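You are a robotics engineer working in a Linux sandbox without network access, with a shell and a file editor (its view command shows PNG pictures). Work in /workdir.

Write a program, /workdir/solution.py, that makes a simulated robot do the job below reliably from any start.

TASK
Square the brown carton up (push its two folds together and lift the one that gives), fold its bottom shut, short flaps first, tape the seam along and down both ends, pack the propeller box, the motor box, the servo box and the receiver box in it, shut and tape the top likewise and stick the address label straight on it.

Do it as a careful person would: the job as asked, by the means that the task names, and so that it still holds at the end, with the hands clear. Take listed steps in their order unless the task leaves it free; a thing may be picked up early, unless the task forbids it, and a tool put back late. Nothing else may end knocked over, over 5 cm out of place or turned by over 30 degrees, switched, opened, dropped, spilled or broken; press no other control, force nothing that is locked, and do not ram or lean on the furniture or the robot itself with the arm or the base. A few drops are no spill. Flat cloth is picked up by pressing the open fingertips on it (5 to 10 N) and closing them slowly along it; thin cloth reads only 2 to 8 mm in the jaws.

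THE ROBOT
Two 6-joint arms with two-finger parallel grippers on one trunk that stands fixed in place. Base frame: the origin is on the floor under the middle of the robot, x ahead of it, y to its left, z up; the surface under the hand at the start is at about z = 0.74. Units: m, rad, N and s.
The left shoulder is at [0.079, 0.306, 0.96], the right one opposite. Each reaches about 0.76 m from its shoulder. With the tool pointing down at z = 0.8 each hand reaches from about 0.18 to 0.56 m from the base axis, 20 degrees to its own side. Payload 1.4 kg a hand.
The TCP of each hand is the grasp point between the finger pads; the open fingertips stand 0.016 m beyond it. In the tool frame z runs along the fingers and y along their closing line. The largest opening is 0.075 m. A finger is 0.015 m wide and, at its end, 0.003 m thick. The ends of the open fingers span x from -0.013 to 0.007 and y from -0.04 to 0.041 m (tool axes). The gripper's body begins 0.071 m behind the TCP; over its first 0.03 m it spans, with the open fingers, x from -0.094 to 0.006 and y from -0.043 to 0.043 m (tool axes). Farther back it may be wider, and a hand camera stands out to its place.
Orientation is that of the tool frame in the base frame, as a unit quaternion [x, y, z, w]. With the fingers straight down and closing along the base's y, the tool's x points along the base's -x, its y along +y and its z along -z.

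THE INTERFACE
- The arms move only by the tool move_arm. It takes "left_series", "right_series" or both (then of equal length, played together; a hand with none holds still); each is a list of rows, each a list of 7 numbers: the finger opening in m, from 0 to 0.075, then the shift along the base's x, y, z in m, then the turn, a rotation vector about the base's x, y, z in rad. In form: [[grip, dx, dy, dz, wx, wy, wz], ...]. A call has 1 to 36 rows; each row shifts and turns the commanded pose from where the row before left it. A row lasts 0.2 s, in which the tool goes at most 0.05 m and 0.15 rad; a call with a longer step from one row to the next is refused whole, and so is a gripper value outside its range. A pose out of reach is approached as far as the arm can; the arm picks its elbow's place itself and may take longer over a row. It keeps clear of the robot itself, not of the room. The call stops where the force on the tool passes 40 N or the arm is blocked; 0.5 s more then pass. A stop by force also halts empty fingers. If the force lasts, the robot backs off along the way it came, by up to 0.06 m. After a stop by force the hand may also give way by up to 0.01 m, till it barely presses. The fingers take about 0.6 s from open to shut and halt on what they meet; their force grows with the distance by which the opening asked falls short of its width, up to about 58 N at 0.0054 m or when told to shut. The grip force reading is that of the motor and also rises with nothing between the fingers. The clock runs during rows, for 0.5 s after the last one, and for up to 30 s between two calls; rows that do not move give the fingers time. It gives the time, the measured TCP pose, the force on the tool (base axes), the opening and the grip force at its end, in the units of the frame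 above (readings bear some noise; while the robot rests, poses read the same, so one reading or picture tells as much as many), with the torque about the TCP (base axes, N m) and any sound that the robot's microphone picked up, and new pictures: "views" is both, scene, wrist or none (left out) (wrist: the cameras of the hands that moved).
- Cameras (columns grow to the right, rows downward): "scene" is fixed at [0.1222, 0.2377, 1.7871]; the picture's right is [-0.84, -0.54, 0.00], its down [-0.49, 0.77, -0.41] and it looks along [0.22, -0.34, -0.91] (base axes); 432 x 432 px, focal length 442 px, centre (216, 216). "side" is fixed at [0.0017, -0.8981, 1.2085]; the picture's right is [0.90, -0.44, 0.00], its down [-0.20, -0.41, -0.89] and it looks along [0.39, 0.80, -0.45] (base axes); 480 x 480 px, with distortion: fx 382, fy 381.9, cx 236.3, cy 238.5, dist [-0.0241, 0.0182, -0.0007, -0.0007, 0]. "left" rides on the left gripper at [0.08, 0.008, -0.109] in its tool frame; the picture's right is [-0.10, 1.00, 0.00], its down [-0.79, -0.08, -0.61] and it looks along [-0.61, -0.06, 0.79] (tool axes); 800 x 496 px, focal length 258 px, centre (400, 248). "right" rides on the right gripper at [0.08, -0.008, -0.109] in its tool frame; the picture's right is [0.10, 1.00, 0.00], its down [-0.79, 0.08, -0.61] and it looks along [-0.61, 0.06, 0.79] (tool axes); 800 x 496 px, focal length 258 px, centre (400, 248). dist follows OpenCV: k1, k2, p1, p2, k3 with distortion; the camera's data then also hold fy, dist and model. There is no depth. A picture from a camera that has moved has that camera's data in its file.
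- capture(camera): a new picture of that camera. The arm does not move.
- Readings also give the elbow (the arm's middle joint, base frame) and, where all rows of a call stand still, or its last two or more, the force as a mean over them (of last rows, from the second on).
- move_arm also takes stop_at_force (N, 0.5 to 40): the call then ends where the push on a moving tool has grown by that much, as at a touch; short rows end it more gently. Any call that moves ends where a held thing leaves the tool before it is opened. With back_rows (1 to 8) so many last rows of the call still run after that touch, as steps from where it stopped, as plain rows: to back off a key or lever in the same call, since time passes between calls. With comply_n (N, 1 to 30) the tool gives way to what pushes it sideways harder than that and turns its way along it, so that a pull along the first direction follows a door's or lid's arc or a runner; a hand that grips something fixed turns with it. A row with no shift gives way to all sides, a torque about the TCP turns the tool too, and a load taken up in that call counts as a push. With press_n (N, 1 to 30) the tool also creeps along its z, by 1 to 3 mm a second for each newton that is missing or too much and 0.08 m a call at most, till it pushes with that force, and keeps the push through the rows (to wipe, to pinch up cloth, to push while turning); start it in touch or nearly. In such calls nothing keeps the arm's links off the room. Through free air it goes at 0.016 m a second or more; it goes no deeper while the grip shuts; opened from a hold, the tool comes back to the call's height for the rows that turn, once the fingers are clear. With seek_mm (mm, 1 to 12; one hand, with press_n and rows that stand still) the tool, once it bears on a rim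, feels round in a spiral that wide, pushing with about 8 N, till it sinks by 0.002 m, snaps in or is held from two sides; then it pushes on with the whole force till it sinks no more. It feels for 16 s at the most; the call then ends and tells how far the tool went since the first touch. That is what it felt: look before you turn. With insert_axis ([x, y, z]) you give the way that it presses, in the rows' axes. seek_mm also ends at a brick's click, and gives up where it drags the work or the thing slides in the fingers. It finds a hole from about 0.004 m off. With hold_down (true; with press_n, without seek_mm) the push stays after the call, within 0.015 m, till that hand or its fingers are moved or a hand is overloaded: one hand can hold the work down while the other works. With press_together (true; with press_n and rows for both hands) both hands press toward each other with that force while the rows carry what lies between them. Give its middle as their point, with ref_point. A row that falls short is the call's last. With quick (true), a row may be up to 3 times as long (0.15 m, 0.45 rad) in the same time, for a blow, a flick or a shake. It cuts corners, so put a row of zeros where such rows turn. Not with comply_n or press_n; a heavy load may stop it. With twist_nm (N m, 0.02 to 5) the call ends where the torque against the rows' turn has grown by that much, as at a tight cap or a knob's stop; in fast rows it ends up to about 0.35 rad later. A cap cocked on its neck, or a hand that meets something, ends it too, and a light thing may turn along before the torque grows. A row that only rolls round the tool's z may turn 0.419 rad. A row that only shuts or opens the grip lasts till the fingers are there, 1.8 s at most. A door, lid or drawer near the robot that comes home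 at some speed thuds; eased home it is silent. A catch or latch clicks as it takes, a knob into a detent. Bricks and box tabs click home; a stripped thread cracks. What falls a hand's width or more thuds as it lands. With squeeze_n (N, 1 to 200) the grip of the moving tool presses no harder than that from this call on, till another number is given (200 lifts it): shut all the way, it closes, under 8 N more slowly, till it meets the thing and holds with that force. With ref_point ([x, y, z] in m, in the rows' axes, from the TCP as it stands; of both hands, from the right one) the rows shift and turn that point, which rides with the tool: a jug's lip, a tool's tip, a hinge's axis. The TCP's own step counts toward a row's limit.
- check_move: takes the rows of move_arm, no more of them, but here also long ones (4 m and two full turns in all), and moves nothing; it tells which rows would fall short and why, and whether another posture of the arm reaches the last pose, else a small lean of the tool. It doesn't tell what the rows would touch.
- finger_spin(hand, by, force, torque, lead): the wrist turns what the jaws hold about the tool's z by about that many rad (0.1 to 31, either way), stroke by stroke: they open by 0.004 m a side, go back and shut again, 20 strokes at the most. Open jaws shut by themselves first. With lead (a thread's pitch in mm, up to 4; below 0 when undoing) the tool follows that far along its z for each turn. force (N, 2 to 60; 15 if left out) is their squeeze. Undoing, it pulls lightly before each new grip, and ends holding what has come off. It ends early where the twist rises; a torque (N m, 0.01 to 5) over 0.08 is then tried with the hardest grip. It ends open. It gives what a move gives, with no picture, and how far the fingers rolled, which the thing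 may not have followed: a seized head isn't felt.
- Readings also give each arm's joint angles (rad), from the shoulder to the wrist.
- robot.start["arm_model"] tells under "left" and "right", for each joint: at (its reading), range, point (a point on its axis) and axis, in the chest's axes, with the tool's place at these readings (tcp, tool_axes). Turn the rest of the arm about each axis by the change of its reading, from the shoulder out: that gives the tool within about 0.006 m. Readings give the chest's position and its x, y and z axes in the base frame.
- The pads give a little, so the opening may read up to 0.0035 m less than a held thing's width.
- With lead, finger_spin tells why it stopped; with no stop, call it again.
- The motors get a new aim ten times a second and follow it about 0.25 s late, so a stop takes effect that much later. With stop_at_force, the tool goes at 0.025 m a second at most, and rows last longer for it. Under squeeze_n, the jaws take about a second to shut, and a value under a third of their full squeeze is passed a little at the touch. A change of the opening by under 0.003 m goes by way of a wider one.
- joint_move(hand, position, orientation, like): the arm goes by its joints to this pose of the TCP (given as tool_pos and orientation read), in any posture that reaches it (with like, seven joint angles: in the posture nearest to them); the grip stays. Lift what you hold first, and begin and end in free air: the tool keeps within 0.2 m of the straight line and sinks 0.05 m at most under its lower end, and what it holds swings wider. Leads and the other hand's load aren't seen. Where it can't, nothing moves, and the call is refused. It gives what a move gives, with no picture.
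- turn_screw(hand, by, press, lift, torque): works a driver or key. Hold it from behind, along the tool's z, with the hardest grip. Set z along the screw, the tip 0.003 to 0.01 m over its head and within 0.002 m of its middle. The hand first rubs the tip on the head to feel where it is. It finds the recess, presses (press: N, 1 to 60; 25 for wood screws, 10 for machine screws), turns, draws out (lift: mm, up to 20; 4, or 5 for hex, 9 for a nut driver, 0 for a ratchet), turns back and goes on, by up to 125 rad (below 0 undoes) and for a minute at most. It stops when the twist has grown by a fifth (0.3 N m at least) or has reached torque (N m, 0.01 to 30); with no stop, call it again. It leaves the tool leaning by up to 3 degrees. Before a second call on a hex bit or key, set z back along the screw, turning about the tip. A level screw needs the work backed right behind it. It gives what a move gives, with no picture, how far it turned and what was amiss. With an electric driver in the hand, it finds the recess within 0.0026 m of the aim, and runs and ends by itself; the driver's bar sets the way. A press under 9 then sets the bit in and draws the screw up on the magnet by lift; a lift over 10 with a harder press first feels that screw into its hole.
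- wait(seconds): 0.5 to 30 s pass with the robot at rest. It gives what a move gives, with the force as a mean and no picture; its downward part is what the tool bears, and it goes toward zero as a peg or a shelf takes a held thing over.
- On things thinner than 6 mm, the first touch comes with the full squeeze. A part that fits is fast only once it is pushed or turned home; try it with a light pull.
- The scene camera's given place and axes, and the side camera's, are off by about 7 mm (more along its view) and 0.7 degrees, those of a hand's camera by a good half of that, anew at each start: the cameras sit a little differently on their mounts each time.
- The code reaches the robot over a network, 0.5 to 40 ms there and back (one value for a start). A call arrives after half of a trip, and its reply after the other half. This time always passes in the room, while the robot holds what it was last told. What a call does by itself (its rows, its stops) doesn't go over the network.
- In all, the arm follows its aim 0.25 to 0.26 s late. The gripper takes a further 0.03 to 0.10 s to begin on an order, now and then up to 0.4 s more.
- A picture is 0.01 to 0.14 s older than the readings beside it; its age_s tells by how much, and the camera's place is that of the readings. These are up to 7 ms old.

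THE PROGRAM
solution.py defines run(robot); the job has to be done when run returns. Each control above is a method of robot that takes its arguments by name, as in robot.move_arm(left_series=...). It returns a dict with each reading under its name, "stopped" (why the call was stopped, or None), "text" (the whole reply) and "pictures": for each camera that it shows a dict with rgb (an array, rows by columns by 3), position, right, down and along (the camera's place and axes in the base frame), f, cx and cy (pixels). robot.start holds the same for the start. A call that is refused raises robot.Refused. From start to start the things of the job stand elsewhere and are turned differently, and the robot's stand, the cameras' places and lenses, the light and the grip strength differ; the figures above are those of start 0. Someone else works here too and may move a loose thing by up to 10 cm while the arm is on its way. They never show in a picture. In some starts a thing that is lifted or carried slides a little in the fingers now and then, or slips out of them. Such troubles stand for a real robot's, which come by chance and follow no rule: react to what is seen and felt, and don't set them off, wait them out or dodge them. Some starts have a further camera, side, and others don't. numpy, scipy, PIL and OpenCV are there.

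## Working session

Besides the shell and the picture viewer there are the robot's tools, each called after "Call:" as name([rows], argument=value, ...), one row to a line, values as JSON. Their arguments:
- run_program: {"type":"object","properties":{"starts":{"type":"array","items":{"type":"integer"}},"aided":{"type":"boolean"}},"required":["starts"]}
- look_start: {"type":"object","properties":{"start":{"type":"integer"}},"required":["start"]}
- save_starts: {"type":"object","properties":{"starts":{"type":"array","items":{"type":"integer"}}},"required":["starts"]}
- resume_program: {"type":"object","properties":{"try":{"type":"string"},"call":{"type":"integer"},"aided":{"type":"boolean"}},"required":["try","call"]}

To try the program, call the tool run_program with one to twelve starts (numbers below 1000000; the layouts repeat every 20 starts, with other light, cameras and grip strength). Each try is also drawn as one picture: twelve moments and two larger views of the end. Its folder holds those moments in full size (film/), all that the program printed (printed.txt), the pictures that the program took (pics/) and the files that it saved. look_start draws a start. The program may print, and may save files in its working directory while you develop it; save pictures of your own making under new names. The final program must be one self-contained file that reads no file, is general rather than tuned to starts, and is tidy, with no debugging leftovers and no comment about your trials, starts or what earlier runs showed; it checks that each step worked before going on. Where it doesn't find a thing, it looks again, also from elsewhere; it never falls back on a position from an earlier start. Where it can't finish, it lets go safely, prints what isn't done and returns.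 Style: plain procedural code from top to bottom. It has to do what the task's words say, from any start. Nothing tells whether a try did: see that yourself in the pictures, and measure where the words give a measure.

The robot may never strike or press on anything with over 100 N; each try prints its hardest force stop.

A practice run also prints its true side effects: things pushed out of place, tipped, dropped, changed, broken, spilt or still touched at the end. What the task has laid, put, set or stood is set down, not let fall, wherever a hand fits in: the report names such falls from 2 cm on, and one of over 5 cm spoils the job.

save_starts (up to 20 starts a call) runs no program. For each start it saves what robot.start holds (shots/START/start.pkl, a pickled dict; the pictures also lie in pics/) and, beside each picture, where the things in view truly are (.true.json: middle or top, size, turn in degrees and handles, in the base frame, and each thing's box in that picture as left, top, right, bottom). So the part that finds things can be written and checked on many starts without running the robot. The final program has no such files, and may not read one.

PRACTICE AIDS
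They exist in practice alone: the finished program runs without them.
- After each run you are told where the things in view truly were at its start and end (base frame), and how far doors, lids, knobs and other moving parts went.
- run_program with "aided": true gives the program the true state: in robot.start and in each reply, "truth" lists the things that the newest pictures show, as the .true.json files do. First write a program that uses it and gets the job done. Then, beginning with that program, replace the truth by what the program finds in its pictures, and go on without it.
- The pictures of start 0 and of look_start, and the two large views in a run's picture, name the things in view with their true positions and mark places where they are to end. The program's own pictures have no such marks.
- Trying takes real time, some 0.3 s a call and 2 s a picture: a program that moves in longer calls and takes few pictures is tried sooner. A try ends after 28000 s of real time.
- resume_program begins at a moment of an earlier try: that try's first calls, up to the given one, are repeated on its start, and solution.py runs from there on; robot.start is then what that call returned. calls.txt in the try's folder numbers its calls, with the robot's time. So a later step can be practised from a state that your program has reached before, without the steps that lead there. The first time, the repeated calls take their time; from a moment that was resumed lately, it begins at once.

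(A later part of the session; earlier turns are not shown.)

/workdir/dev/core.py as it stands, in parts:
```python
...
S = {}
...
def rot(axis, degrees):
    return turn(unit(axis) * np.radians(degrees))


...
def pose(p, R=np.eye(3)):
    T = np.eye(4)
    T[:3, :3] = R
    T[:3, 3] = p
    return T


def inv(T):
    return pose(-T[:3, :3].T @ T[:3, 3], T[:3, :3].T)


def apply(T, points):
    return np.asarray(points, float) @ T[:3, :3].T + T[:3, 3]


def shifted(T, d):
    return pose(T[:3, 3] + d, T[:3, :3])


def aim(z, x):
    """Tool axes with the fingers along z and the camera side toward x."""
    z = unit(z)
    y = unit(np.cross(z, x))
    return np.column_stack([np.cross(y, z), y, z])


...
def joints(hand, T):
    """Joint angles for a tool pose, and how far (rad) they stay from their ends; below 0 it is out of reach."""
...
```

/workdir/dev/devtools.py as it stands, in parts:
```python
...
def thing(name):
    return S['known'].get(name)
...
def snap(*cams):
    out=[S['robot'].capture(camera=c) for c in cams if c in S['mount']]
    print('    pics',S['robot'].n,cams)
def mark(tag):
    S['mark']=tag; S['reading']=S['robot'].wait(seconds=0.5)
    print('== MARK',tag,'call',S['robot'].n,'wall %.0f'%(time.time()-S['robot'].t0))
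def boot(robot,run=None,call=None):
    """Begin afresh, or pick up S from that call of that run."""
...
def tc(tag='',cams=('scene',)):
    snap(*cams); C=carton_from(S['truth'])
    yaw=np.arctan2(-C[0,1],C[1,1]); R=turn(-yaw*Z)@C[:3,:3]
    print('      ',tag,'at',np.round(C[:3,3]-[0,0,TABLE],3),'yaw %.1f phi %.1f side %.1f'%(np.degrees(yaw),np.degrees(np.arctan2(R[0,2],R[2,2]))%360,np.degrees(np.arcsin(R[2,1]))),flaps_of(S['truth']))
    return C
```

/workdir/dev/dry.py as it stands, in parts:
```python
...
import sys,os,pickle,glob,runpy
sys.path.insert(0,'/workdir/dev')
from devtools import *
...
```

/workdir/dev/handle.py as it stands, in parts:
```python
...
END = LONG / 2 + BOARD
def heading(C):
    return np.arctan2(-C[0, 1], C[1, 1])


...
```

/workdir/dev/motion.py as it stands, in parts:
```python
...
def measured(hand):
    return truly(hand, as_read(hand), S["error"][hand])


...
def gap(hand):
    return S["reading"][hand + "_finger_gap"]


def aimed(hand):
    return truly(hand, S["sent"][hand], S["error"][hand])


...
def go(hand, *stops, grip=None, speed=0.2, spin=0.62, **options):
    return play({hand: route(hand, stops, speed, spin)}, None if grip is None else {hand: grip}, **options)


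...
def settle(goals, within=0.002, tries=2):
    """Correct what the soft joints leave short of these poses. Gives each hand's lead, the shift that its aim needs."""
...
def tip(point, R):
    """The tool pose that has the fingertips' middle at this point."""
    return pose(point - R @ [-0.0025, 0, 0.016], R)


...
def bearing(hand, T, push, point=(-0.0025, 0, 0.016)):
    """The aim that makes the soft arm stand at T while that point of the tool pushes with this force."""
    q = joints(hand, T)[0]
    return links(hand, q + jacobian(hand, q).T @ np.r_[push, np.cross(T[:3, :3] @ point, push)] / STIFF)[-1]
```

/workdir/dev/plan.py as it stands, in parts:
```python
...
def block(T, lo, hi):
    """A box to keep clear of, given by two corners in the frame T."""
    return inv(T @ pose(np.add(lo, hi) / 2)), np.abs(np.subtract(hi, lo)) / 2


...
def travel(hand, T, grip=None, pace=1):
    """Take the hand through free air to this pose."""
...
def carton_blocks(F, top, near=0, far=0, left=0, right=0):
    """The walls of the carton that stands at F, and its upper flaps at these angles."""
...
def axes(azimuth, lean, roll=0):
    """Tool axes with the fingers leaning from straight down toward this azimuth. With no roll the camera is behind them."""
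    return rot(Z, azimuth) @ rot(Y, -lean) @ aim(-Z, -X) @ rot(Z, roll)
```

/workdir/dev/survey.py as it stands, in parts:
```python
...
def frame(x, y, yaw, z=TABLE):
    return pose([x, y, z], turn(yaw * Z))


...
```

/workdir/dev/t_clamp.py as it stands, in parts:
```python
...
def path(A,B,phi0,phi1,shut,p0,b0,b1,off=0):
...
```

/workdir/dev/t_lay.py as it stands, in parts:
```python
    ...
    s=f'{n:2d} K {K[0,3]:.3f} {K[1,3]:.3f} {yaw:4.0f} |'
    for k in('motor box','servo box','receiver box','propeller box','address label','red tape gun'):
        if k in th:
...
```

View /workdir/tmp/m1.png

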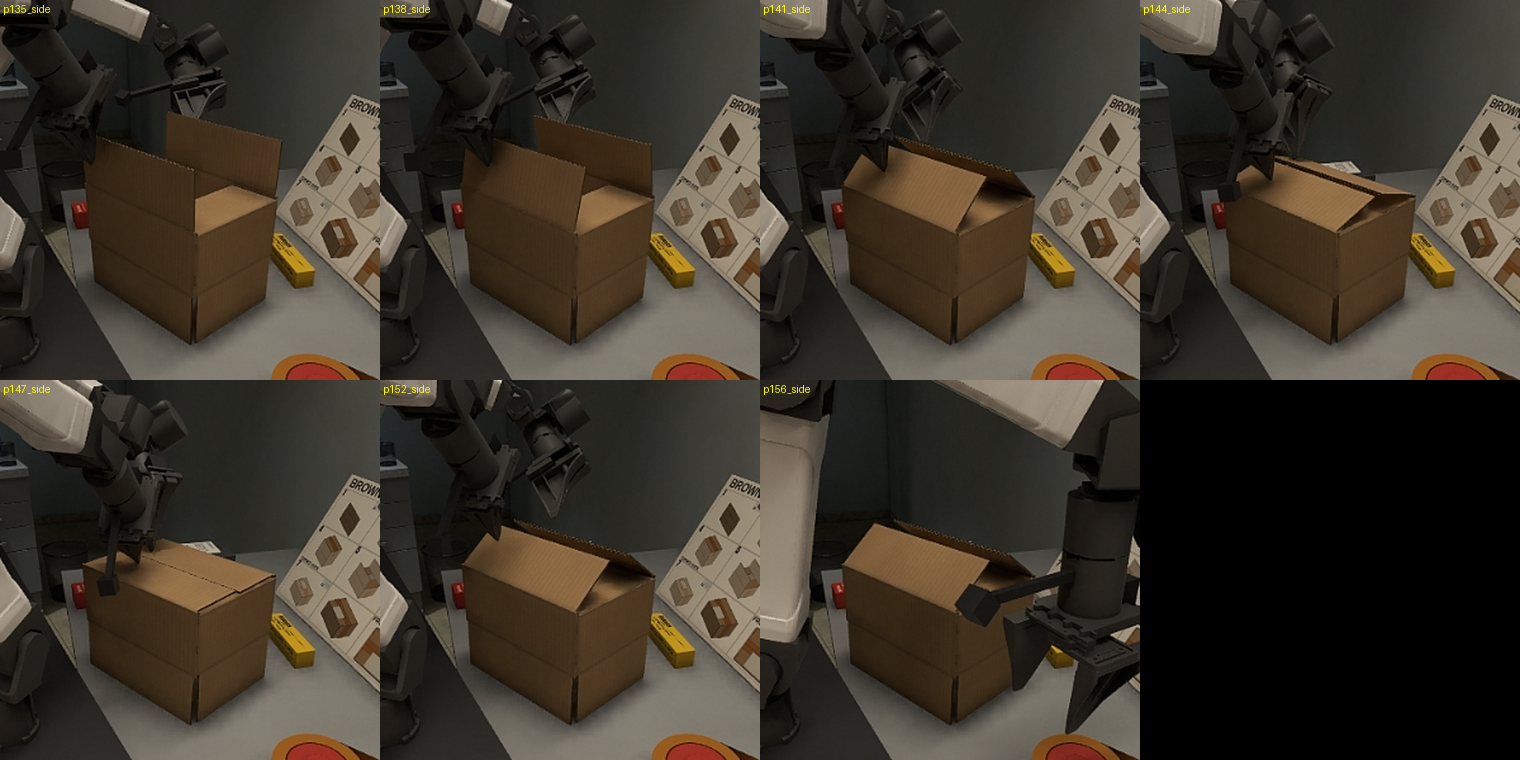

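View /workdir/tmp/m.png

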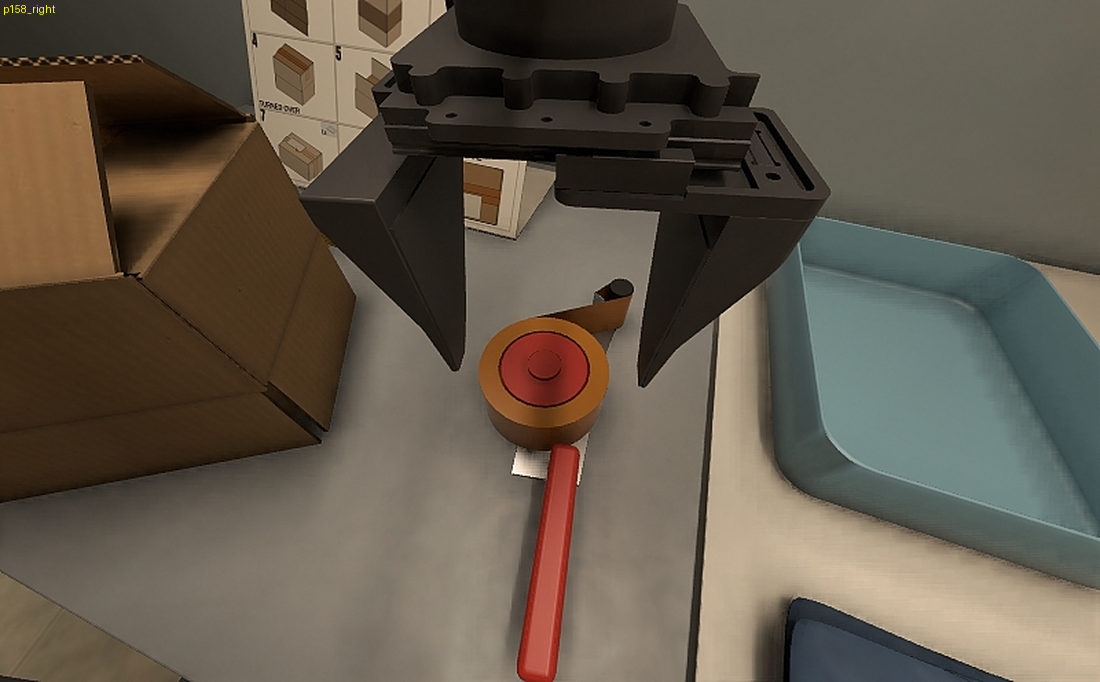

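```bash
cd /workdir; cat > dev/tape.py <<'EOF'
from flaps import *

ROLL, ROLLER = np.array([0.0325, 0.0096, 0]), np.array([0.138, -0.0525, 0])
SHIFT_HOLD = pose([-0.075, -0.012, -0.003], aim(-Z, -X))
WORK_HOLD = pose([-0.05, -0.012, -0.003], rot(Y, -10) @ aim(-Z, X))
GUN_BALLS = np.array([*[[*(ROLL + rot(Z, a) @ (0.028 * X)), 0.031] for a in range(0, 360, 60)], [*ROLLER, 0.029], [0.1, -0.03, 0, 0.029],
                      *[[h, -0.012, 0, 0.018] for h in (-0.13, -0.1, -0.07, -0.04)]])


def gun_blocks(G):
    return [block(G, (-0.022, -0.045, -0.03), (0.087, 0.064, 0.029)), block(G, (0.06, -0.066, -0.03), (0.152, 0, 0.027)),
            block(G, (-0.146, -0.023, -0.03), (-0.02, -0.001, 0.018))]


def take_gun(G, hold):
    T = G @ hold
    above = shifted(T, 0.06 * Z)
    travel("right", above, 0.05)
    lead = settle({"right": above})["right"]
    go("right", shifted(T, lead), speed=0.08)
    settle({"right": T})
    go("right", aimed("right"), grip=0, squeeze_n=200)
    print('gun', gap('right'), inv(G) @ measured('right'))
    del S["world"]["gun"]
    S["load"]["right"] = np.c_[apply(inv(hold), GUN_BALLS[:, :3]), GUN_BALLS[:, 3]]


def put_gun(G, hold):
    T = G @ hold
    above = shifted(T, 0.02 * Z)
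    lead = settle({"right": above})["right"]
    go("right", shifted(T, lead - 0.004 * Z), speed=0.04)
    go("right", aimed("right"), aimed("right"), grip=0.05)
    go("right", shifted(T, 0.07 * Z), speed=0.1)
    S["load"]["right"] = np.zeros((0, 4))
    S["world"]["gun"] = gun_blocks(G)


def gun_at(F, y, z, angle):
    """The gun's pose with its roller here in the seam's plane and its handle raised by this angle from the way it goes."""
    R = rot(X, angle) @ np.column_stack([-Y, Z, -X])
    return F @ pose([0, y, z] - R @ ROLLER, R)


def flaps_held(F, top, height, push=0):
    return bearing("left", F @ tip([0, 0.075, top + BOARD + 0.004 + height], axes(-90, 42, 0)), -push * Z)
EOF
cat >> dev/devtools.py <<'EOF'
def true_gun():
    t=thing('red tape gun'); return pose(t['centre'],rot(Z,t['yaw']))
EOF
cat > solution.py <<'EOF'
import sys; sys.path.insert(0,'/workdir/dev')
from devtools import *
from tape import *
def run(robot):
    boot(robot,'032',159); robot=S['robot']; top=0.1863
    G=true_gun(); S['world']['gun']=gun_blocks(G)
    for d in range(0,90,5):
        G2=G@pose(ROLL)@pose([0,0,0],rot(Z,d))@pose(-ROLL)
        if joints('right',G2@WORK_HOLD)[1]>0.15: break
    print('turn',d)
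    take_gun(G,SHIFT_HOLD)
    go('right',shifted(G@SHIFT_HOLD,0.025*Z),speed=0.06); snap('side','right'); print(thing('red tape gun'))
    go('right',shifted(G2@SHIFT_HOLD,0.025*Z),speed=0.1)
    put_gun(G2,SHIFT_HOLD); snap('right'); print(thing('red tape gun'),G2[:3,3])
    G2=true_gun() if 'dry' not in os.getcwd() else G2
    take_gun(G2,WORK_HOLD)
    go('right',shifted(G2@WORK_HOLD,0.05*Z),speed=0.06); snap('side','right'); print(thing('red tape gun'),(measured('right')@inv(WORK_HOLD))[:3,3])
    C=tc(); F=frame(*C[:2,3],heading(C)); S['world']['carton']=carton_blocks(F,top,53,53,90,90); S['F']=F
    T=gun_at(F,-END-0.045,top-0.055,92)@WORK_HOLD
    travel('right',T,pace=0.7); settle({'right':T}); tc('gun ready',('side','scene')); print(thing('red tape gun'),(measured('right')@inv(WORK_HOLD))[:3,3])
    T=flaps_held(F,top,0.06); travel('left',T,0.06); lead=settle({'left':T})['left']
    go('left',*[shifted(flaps_held(F,top,h,p),lead) for h,p in ((0.035,0),(0.02,5),(0,12))],speed=0.04); tc('held',('side','scene','left'))
    mark('held')
EOF
python3 dev/dry.py 032 159 2>&1 | tail -2 | cut -c1-300
```

```text
dry run ok, t = 272.4
```

Call:
resume_program(try="032_start2", call=159, aided=true)

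```text
start 2: the program ran to its end; ended at 286 s after 41 calls; force stops 0; side effects: parcel back bottom is still touched; parcel front bottom is still touched; parcel gun is still touched; picture: runs/033_start2/film.png
truly, at the start (base frame, m): brown carton middle [0.401, -0.038, 0.742], turned -103.0 degrees; propeller box middle [0.577, -0.165, 0.757], turned -105.0 degrees; brown carton inside top [0.357, -0.029, 0.828], turned -103.0 degrees; motor box middle [0.305, 0.18, 0.76], turned 82.0 degrees; servo box middle [0.456, 0.267, 0.758], turned -66.0 degrees; receiver box middle [0.465, 0.155, 0.753], turned 115.0 degrees; address label middle [0.581, 0.193, 0.815], turned -103.0 degrees; brown carton back bottom flap middle [0.272, -0.184, 0.752], turned to 0.0 degrees (shut 90.0, open 0.0); brown carton back wall middle [0.364, -0.204, 0.752], turned to 178.0 degrees (shut 90.0, open 0.0); brown carton front bottom flap middle [0.309, -0.018, 0.742], turned to 0.0 degrees (shut 90.0, open 0.0); brown carton right bottom flap middle [0.268, -0.219, 0.745], turned to -0.0 degrees (shut 90.0, open 0.0); brown carton left bottom flap middle [0.321, 0.016, 0.749], turned to 0.0 degrees (shut 90.0, open 0.0); brown carton right wall middle [0.356, -0.239, 0.745], turned to 2.0 degrees (shut 90.0, open 0.0); brown carton left wall middle [0.409, -0.004, 0.749], turned to 2.0 degrees (shut 90.0, open 0.0); brown carton back top flap middle [0.455, -0.225, 0.752], turned to 0.0 degrees (shut 90.0, open 0.0); brown carton front top flap middle [0.493, -0.059, 0.742], turned to 0.0 degrees (shut 90.0, open 0.0)
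truly, at the end (base frame, m): brown carton middle [0.276, -0.159, 0.876], turned -71.0 degrees; propeller box middle [0.577, -0.165, 0.757], turned -105.0 degrees; brown carton inside top [0.358, -0.13, 0.921], turned -71.0 degrees; motor box middle [0.305, 0.18, 0.76], turned 82.0 degrees; servo box middle [0.456, 0.267, 0.758], turned -66.0 degrees; receiver box middle [0.465, 0.155, 0.753], turned 115.0 degrees; address label middle [0.581, 0.193, 0.815], turned -103.0 degrees; brown carton left bottom flap middle [0.332, -0.06, 0.923], turned to 90.3 degrees (shut 90.0, open 0.0); red tape gun middle [0.434, -0.347, 1.018], turned 75.0 degrees; brown carton left wall middle [0.319, -0.018, 0.876], turned to 87.7 degrees (shut 90.0, open 0.0); brown carton front bottom flap middle [0.316, -0.145, 0.928], turned to 89.3 degrees (shut 90.0, open 0.0); brown carton back bottom flap middle [0.401, -0.123, 0.927], turned to 90.3 degrees (shut 90.0, open 0.0); brown carton back wall middle [0.442, -0.109, 0.876], turned to 92.3 degrees (shut 90.0, open 0.0); brown carton left top flap middle [0.319, -0.018, 0.786], turned to -0.0 degrees (shut 90.0, open 0.0); brown carton right bottom flap middle [0.386, -0.208, 0.922], turned to 91.8 degrees (shut 90.0, open 0.0); brown carton front top flap middle [0.274, -0.159, 0.783], turned to -1.6 degrees (shut 90.0, open 0.0)
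truly, parts that move: brown carton back bottom flap turns from 90 (shut) to 0 (open) degrees: 0 at the start, -1.4 to 90.3 on the way, 90.3 at the end; brown carton back wall turns from 90 (shut) to 0 (open) degrees: 178 at the start, 92 to 178 on the way, 92.3 at the end; brown carton front bottom flap turns from 90 (shut) to 0 (open) degrees: 0 at the start, -1.5 to 90.3 on the way, 89.3 at the end; brown carton right bottom flap turns from 90 (shut) to 0 (open) degrees: -0 at the start, -0 to 91.8 on the way, 91.8 at the end; brown carton left bottom flap turns from 90 (shut) to 0 (open) degrees: 0 at the start, 0 to 90.3 on the way, 90.3 at the end; brown carton right wall turns from 90 (shut) to 0 (open) degrees: 2 at the start, 2 to 88 on the way, 87.7 at the end; brown carton left wall turns from 90 (shut) to 0 (open) degrees: 2 at the start, 2 to 88 on the way, 87.7 at the end; brown carton back top flap turns from 90 (shut) to 0 (open) degrees: 0 at the start, -0.2 to 1.3 on the way, 1.3 at the end
```

```bash
cd /workdir; dev/V 4 400 all
```

```text
resumed; off by [array([0.1, 0.6, 0.3]), array([0. , 0.3, 0.1])]
turn 25
#160 t=239.1 R e=[-8  1  2] a=2.1 F=[0 0 1] g=0.0506 
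#161 t=239.8 R e=[-5 -2  0] a=2.1 F=[0 1 1] g=0.0506 
#162 t=240.6 R e=[-1 -5 -2] a=1.9 F=[-1  1 -1] g=0.0506 
#163 t=241.9 R e=[-3 -1  0] a=1.1 F=[-1  0  1] g=0.0506 
#164 t=242.7 R e=[-4 -2 -1] a=1.4 F=[ 2  0 -2] g=0.0506 
#165 t=243.4 R e=[-4 -3 -2] a=2.0 F=[ 2 -1  0] g=0.0506 
#166 t=244.3 R e=[-3 -3 -2] a=1.9 F=[-1  1  0] g=0.0217 
gun 0.0217 [[-1.      0.0043  0.0021 -0.0744]
 [ 0.0043  0.9999 -0.0132 -0.0133]
 [-0.0022 -0.0132 -0.9999 -0.0035]
 [ 0.      0.      0.      1.    ]]
#167 t=245.2 R e=[-4 -1 -4] a=1.5 F=[ 1  0 -6] g=0.0217 
{'name': 'red tape gun', 'centre': [0.335, -0.451, 0.788], 'size': [0.307, 0.125, 0.058], 'yaw': -4.0, 'tilt': 2, 'foot_top_z': [0.755, 0.822], 'handles': [[0.241, -0.462, 0.791]]}
#170 t=246.8 R e=[-5 -2 -2] a=2.5 F=[-2  2 -3] g=0.0217 
#171 t=247.5 R e=[-6 -6 -1] a=3.0 F=[-4  2 -4] g=0.0217 
#172 t=248.2 R e=[-6 -7 -1] a=3.0 F=[-3  1 -3] g=0.0217 
#173 t=249.4 R e=[-3 -2  2] a=1.4 F=[ 1 -2 10] g=0.0217 
#174 t=251.3 R e=[-3 -2  3] a=1.4 F=[0 0 0] g=0.0496 
#175 t=252.7 R e=[ 0 -5 -5] a=1.8 F=[ 1 -1 -3] g=0.0496 
{'name': 'red tape gun', 'centre': [0.348, -0.46, 0.769], 'size': [0.307, 0.125, 0.058], 'yaw': 23.0, 'tilt': 0, 'foot_top_z': [0.74, 0.798], 'handles': [[0.268, -0.512, 0.769]]} [ 0.3464 -0.4742  0.769 ]
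#177 t=258.4 R e=[-6 -2 -4] a=2.6 F=[ 2 -1 -1] g=0.0496 
#178 t=259.1 R e=[-6 -1 -4] a=2.3 F=[ 1 -3  0] g=0.0496 
#179 t=260.5 R e=[-5 -3 -2] a=1.7 F=[0 0 1] g=0.0496 
#180 t=261.4 R e=[-4 -2 -4] a=2.1 F=[ 2 -3 -2] g=0.0496 
#181 t=262.1 R e=[-2 -1 -3] a=1.9 F=[ 1 -2 -1] g=0.0496 
#182 t=263.1 R e=[-2 -4 -3] a=1.4 F=[ 1 -1  1] g=0.0216 
gun 0.0216 [[ 0.9832  0.0004  0.1825 -0.0488]
 [ 0.0033 -0.9999 -0.0156 -0.0145]
 [ 0.1825  0.016  -0.9831 -0.0021]
 [ 0.      0.      0.      1.    ]]
#183 t=264.4 R e=[-5 -6 -8] a=1.9 F=[ 1  0 -7] g=0.0216 
{'name': 'red tape gun', 'centre': [0.336, -0.457, 0.808], 'size': [0.307, 0.125, 0.058], 'yaw': 23.0, 'tilt': 3, 'foot_top_z': [0.77, 0.845], 'handles': [[0.257, -0.509, 0.811]]} [ 0.3429 -0.4665  0.8098]
        at [ 0.358 -0.133  0.136] yaw 18.1 phi 180.0 side 0.0 FB=53 RB=92 RW=88
#187 t=272.9 R e=[ -9  -4 -22] a=5.7 F=[-1  0 -2] g=0.0216 
#188 t=273.8 R e=[ -9  -5 -20] a=5.5 F=[-1  0 -2] g=0.0216 
#189 t=274.6 R e=[ -9  -5 -26] a=6.2 F=[-2  1 -6] g=0.0216 
#190 t=275.3 R e=[ -7  -4 -22] a=5.4 F=[-1  0 -6] g=0.0216 
       gun ready at [ 0.358 -0.134  0.136] yaw 17.9 phi 179.9 side 0.1 BB=53 BW=92 FB=53 LB=90 RB=92 RW=88
{'name': 'red tape gun', 'centre': [0.433, -0.348, 1.016], 'size': [0.307, 0.125, 0.058], 'yaw': 80.0, 'tilt': 92, 'foot_top_z': [0.858, 1.173], 'handles': [[0.427, -0.337, 1.11]]} [ 0.4316 -0.346   1.0111]
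#193 t=279.9 L e=[-5 -2  2] a=2.8 F=[ 0 -1  0] g=0.0601 
#194 t=280.7 L e=[-3 -1  0] a=1.8 F=[1 0 2] g=0.0601 
#195 t=281.4 L e=[ 1  1 -1] a=0.7 F=[-3  3 -2] g=0.0601 
#196 t=284.8 L e=[ 17 -24  24] a=8.9 F=[-3  4 20] g=0.0593 
       held at [ 0.358 -0.134  0.136] yaw 18.0 phi 180.2 side 0.2 BB=90 BW=92 FB=89 FT=-2 LB=90 LW=88 RB=92
#200 t=286.1 
== MARK held call 200 wall 89
(1600, 1200)
```

View /workdir/tmp/m.png

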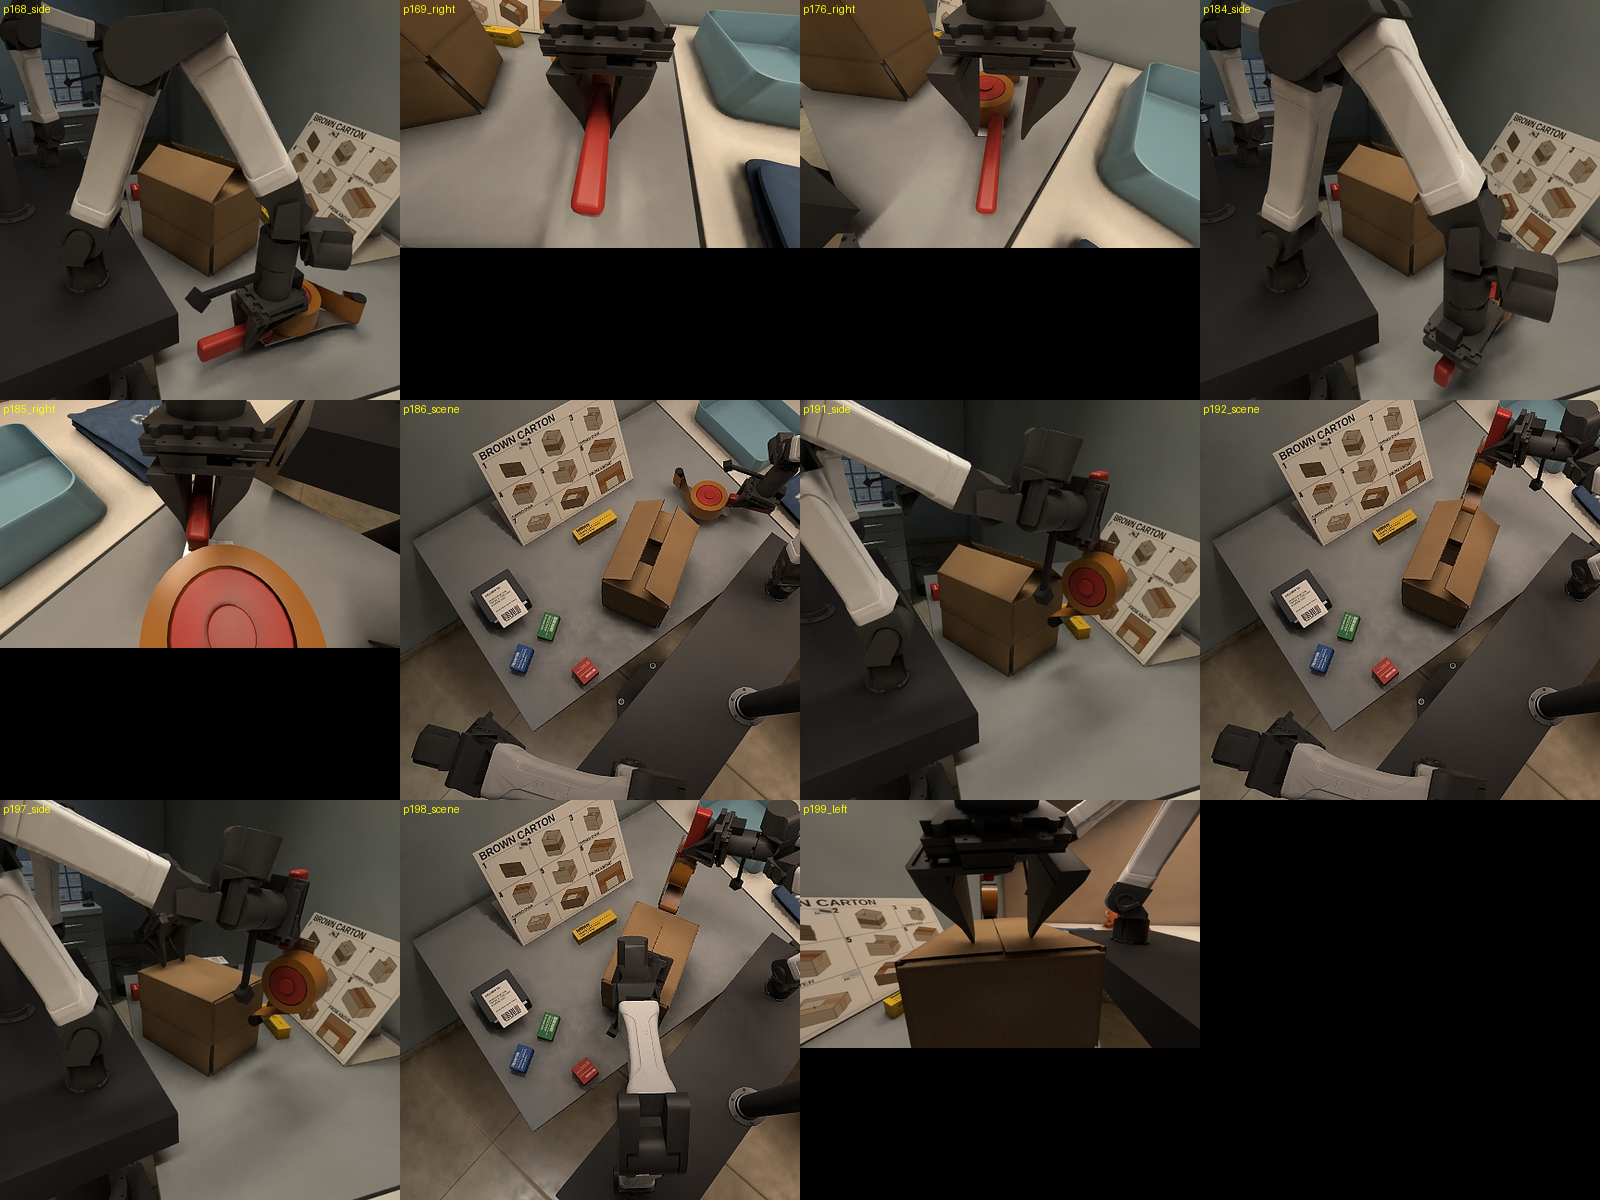

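```bash
cd /workdir; wc -l dev/*.py; cat dev/core.py dev/motion.py
```

```text
   52 dev/body.py
   32 dev/cam.py
   39 dev/clear.py
  107 dev/core.py
   47 dev/data.py
   82 dev/devtools.py
   30 dev/dry.py
  118 dev/fit.py
   28 dev/flaps.py
   61 dev/handle.py
   25 dev/mont.py
  130 dev/motion.py
    8 dev/off.py
  114 dev/plan.py
   11 dev/rd.py
  210 dev/survey.py
   41 dev/t_cal.py
   30 dev/t_cal3.py
   12 dev/t_cal4.py
   28 dev/t_cal5.py
    7 dev/t_cal6.py
   31 dev/t_clamp.py
   13 dev/t_flap.py
   11 dev/t_flat.py
   22 dev/t_gun.py
   14 dev/t_gun2.py
   18 dev/t_lay.py
   22 dev/t_long.py
   13 dev/t_piv.py
   23 dev/t_short.py
   11 dev/t_vp.py
   46 dev/tape.py
 1436 total
import numpy as np
import cv2
from scipy.spatial.transform import Rotation
from scipy.optimize import least_squares

TABLE = 0.74
OPEN = 0.075
HANDS = ("left", "right")
X, Y, Z = np.eye(3)
S = {}


def unit(v):
    v = np.asarray(v, float)
    return v / np.linalg.norm(v)


def turn(vec):
    return cv2.Rodrigues(np.asarray(vec, float))[0]


def rot(axis, degrees):
    return turn(unit(axis) * np.radians(degrees))


def rotvec(R):
    return Rotation.from_matrix(R).as_rotvec()


def pose(p, R=np.eye(3)):
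    T = np.eye(4)
    T[:3, :3] = R
    T[:3, 3] = p
    return T


def inv(T):
    return pose(-T[:3, :3].T @ T[:3, 3], T[:3, :3].T)


def apply(T, points):
    return np.asarray(points, float) @ T[:3, :3].T + T[:3, 3]


def shifted(T, d):
    return pose(T[:3, 3] + d, T[:3, :3])


def aim(z, x):
    """Tool axes with the fingers along z and the camera side toward x."""
    z = unit(z)
    y = unit(np.cross(z, x))
    return np.column_stack([np.cross(y, z), y, z])


def blend(A, B, s):
    return pose(A[:3, 3] + s * (B[:3, 3] - A[:3, 3]), turn(s * rotvec(B[:3, :3] @ A[:3, :3].T)) @ A[:3, :3])


def apart(A, B):
    return np.linalg.norm(B[:3, 3] - A[:3, 3]), np.linalg.norm(rotvec(B[:3, :3] @ A[:3, :3].T))


BASE = {"left": np.array([0.06, 0.3, 0.96]), "right": np.array([0.06, -0.3, 0.96])}
WRIST = np.array([-0.0445, 0.0, -0.1665])
UPPER, FORE, KINK, NECK = 0.264, 0.2523, 0.2403, 0.074
LIMITS = np.array([[-2.5, 2.5], [-1.536, 2.059], [0.035, 3.054], [-1.536, 1.536], [-1.536, 1.536], [-2.059, 2.059]])


def joints(hand, T):
    """Joint angles for a tool pose, and how far (rad) they stay from their ends; below 0 it is out of reach."""
    w = apply(T, WRIST) - BASE[hand]
    yaw = np.arctan2(w[1], w[0])
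    R = turn(-yaw * Z) @ T[:3, :3]
    side = np.arcsin(np.clip(R[1, 2], -1, 1))
    pitch = np.arctan2(R[0, 2], R[2, 2])
    if pitch < -0.5:
        pitch += 2 * np.pi
    local = (turn(pitch * Y) @ turn(-side * X)).T @ R
    roll = np.arctan2(local[1, 0], local[0, 0])
    r = np.hypot(w[0], w[1]) - 0.02 - NECK * np.sin(pitch)
    h = w[2] - NECK * np.cos(pitch)
    c = (r * r + h * h - UPPER ** 2 - FORE ** 2) / (2 * UPPER * FORE)
    bend = np.arccos(np.clip(c, -1, 1))
    shoulder = np.arctan2(r, h) - np.arctan2(FORE * np.sin(bend), UPPER + FORE * np.cos(bend))
    q = np.array([yaw, shoulder, bend + KINK, pitch - shoulder - bend - KINK, side, roll])
    room = min((q - LIMITS[:, 0]).min(), (LIMITS[:, 1] - q).min(), (0.97 - c) * 2)
    return q, room


def links(hand, q):
    """Shoulder, elbow, the two wrist points and the tool pose for these joint angles."""
    Rz = turn(q[0] * Z)
    shoulder = BASE[hand] + Rz @ (0.02 * X)
    elbow = shoulder + Rz @ turn(q[1] * Y) @ (UPPER * Z)
    first = elbow + Rz @ turn((q[1] + q[2] - KINK) * Y) @ (FORE * Z)
    R = Rz @ turn((q[1] + q[2] + q[3]) * Y)
    second = first + R @ (NECK * Z)
    R = R @ turn(-q[4] * X) @ turn(q[5] * Z)
    return shoulder, elbow, first, second, pose(second - R @ WRIST, R)


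def jacobian(hand, q):
    """How the TCP's place and turn change with each joint."""
    T = links(hand, q)[-1]
    near = [links(hand, q + 1e-5 * e)[-1] for e in np.eye(6)]
    return np.column_stack([np.r_[N[:3, 3] - T[:3, 3], rotvec(N[:3, :3] @ T[:3, :3].T)] / 1e-5 for N in near])
from cam import *


class Trouble(Exception):
    """A step did not work."""


def as_read(hand, reading=None):
    r = reading or S["reading"]
    return pose(r[hand + "_tool_pos"], Rotation.from_quat(r[hand + "_orientation"]).as_matrix())


def truly(hand, T, error):
    """Where the tool is when it reads T. error holds six joint offsets and a shift."""
    return shifted(links(hand, joints(hand, T)[0] + error[:6])[-1], error[6:])


def to_read(hand, T):
    error = S["error"][hand]
    return links(hand, joints(hand, shifted(T, -error[6:]))[0] - error[:6])[-1]


def measured(hand):
    return truly(hand, as_read(hand), S["error"][hand])


def force(hand):
    return np.array(S["reading"][hand + "_force"])


def gap(hand):
    return S["reading"][hand + "_finger_gap"]


def aimed(hand):
    return truly(hand, S["sent"][hand], S["error"][hand])


def begin(robot):
    S.update(robot=robot, reading=robot.start, error={h: np.zeros(9) for h in HANDS}, grey={}, world={}, load={h: np.zeros((0, 4)) for h in HANDS})
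    S["sent"] = {h: as_read(h) for h in HANDS}
    S["grip"] = {h: min(OPEN, gap(h)) for h in HANDS}
    S["mount"] = {h: inv(as_read(h)) @ view_of(robot.start["pictures"][h])["T"] for h in HANDS}
    S["mount"].update({c: view_of(p)["T"] for c, p in robot.start["pictures"].items() if c not in HANDS})


def line(A, B, speed=0.2, spin=0.62):
    """The poses, one a row, that lead from A to B."""
    d, a = apart(A, B)
    n = max(1, int(np.ceil(max(d / (0.2 * speed), a / (0.2 * spin)) - 1e-6)))
    return [blend(A, B, (i + 1) / n) for i in range(n)]


def route(hand, stops, speed=0.2, spin=0.62):
    rows, last = [], aimed(hand)
    for T in stops:
        rows += line(last, T, speed, spin)
        last = T
    return rows


def play(paths, grips=None, **options):
    """Play one pose a row for each hand in paths. Tells whether all rows ran."""
    n = max(len(p) for p in paths.values())
    paths = {h: list(p) + [p[-1]] * (n - len(p)) for h, p in paths.items()}
    grips = {h: np.broadcast_to((grips or {}).get(h, S["grip"][h]), n) for h in paths}
    for h, path in paths.items():
        if min(joints(h, T)[1] for T in path) < -0.08:
            raise Trouble(f"the {h} hand cannot reach that far {min((joints(h, T)[1], i, len(path), list(joints(h, T)[0].round(2))) for i, T in enumerate(path))}")
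    for i in range(0, n, 36):
        series = {}
        for h, path in paths.items():
            rows, last = [], S["sent"][h]
            for T, g in zip(path[i:i + 36], grips[h][i:]):
                T = to_read(h, T)
                d, a = apart(last, T)
                T = blend(last, T, min(1, 0.0499 / (d + 1e-9), 0.1499 / (a + 1e-9)))
                rows.append([float(v) for v in (g, *(T[:3, 3] - last[:3, 3]), *rotvec(T[:3, :3] @ last[:3, :3].T))])
                last = T
            series[h + "_series"] = rows
            S["sent"][h], S["grip"][h] = last, rows[-1][0]
        S["reading"] = r = S["robot"].move_arm(**series, **options)
        if r["stopped"] or "short by" in r["text"]:
            for h in paths:
                S["sent"][h] = as_read(h)
            return False
    return True


def go(hand, *stops, grip=None, speed=0.2, spin=0.62, **options):
    return play({hand: route(hand, stops, speed, spin)}, None if grip is None else {hand: grip}, **options)


def go_both(left, right, grips=None, speed=0.2, spin=0.62, **options):
    """Take both hands through their lists of poses, in step."""
    paths, last = {h: [] for h in HANDS}, {h: aimed(h) for h in HANDS}
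    for pair in zip(left, right):
        n = max(len(line(last[h], T, speed, spin)) for h, T in zip(HANDS, pair))
        for h, T in zip(HANDS, pair):
            paths[h] += [blend(last[h], T, (i + 1) / n) for i in range(n)]
            last[h] = T
    return play(paths, grips, **options)


def settle(goals, within=0.002, tries=2):
    """Correct what the soft joints leave short of these poses. Gives each hand's lead, the shift that its aim needs."""
    for _ in range(tries):
        paths = {}
        for h, T in goals.items():
            now, A = measured(h), aimed(h)
            d, a = apart(now, T)
            if d > within or a > 0.03:
                paths[h] = line(A, pose(A[:3, 3] + T[:3, 3] - now[:3, 3], T[:3, :3] @ now[:3, :3].T @ A[:3, :3]))
        if paths:
            play(paths)
    return {h: aimed(h)[:3, 3] - T[:3, 3] for h, T in goals.items()}


def tip(point, R):
    """The tool pose that has the fingertips' middle at this point."""
    return pose(point - R @ [-0.0025, 0, 0.016], R)


STIFF = np.array([250, 250, 200, 12, 14, 9])


def bearing(hand, T, push, point=(-0.0025, 0, 0.016)):
    """The aim that makes the soft arm stand at T while that point of the tool pushes with this force."""
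    q = joints(hand, T)[0]
    return links(hand, q + jacobian(hand, q).T @ np.r_[push, np.cross(T[:3, :3] @ point, push)] / STIFF)[-1]
```

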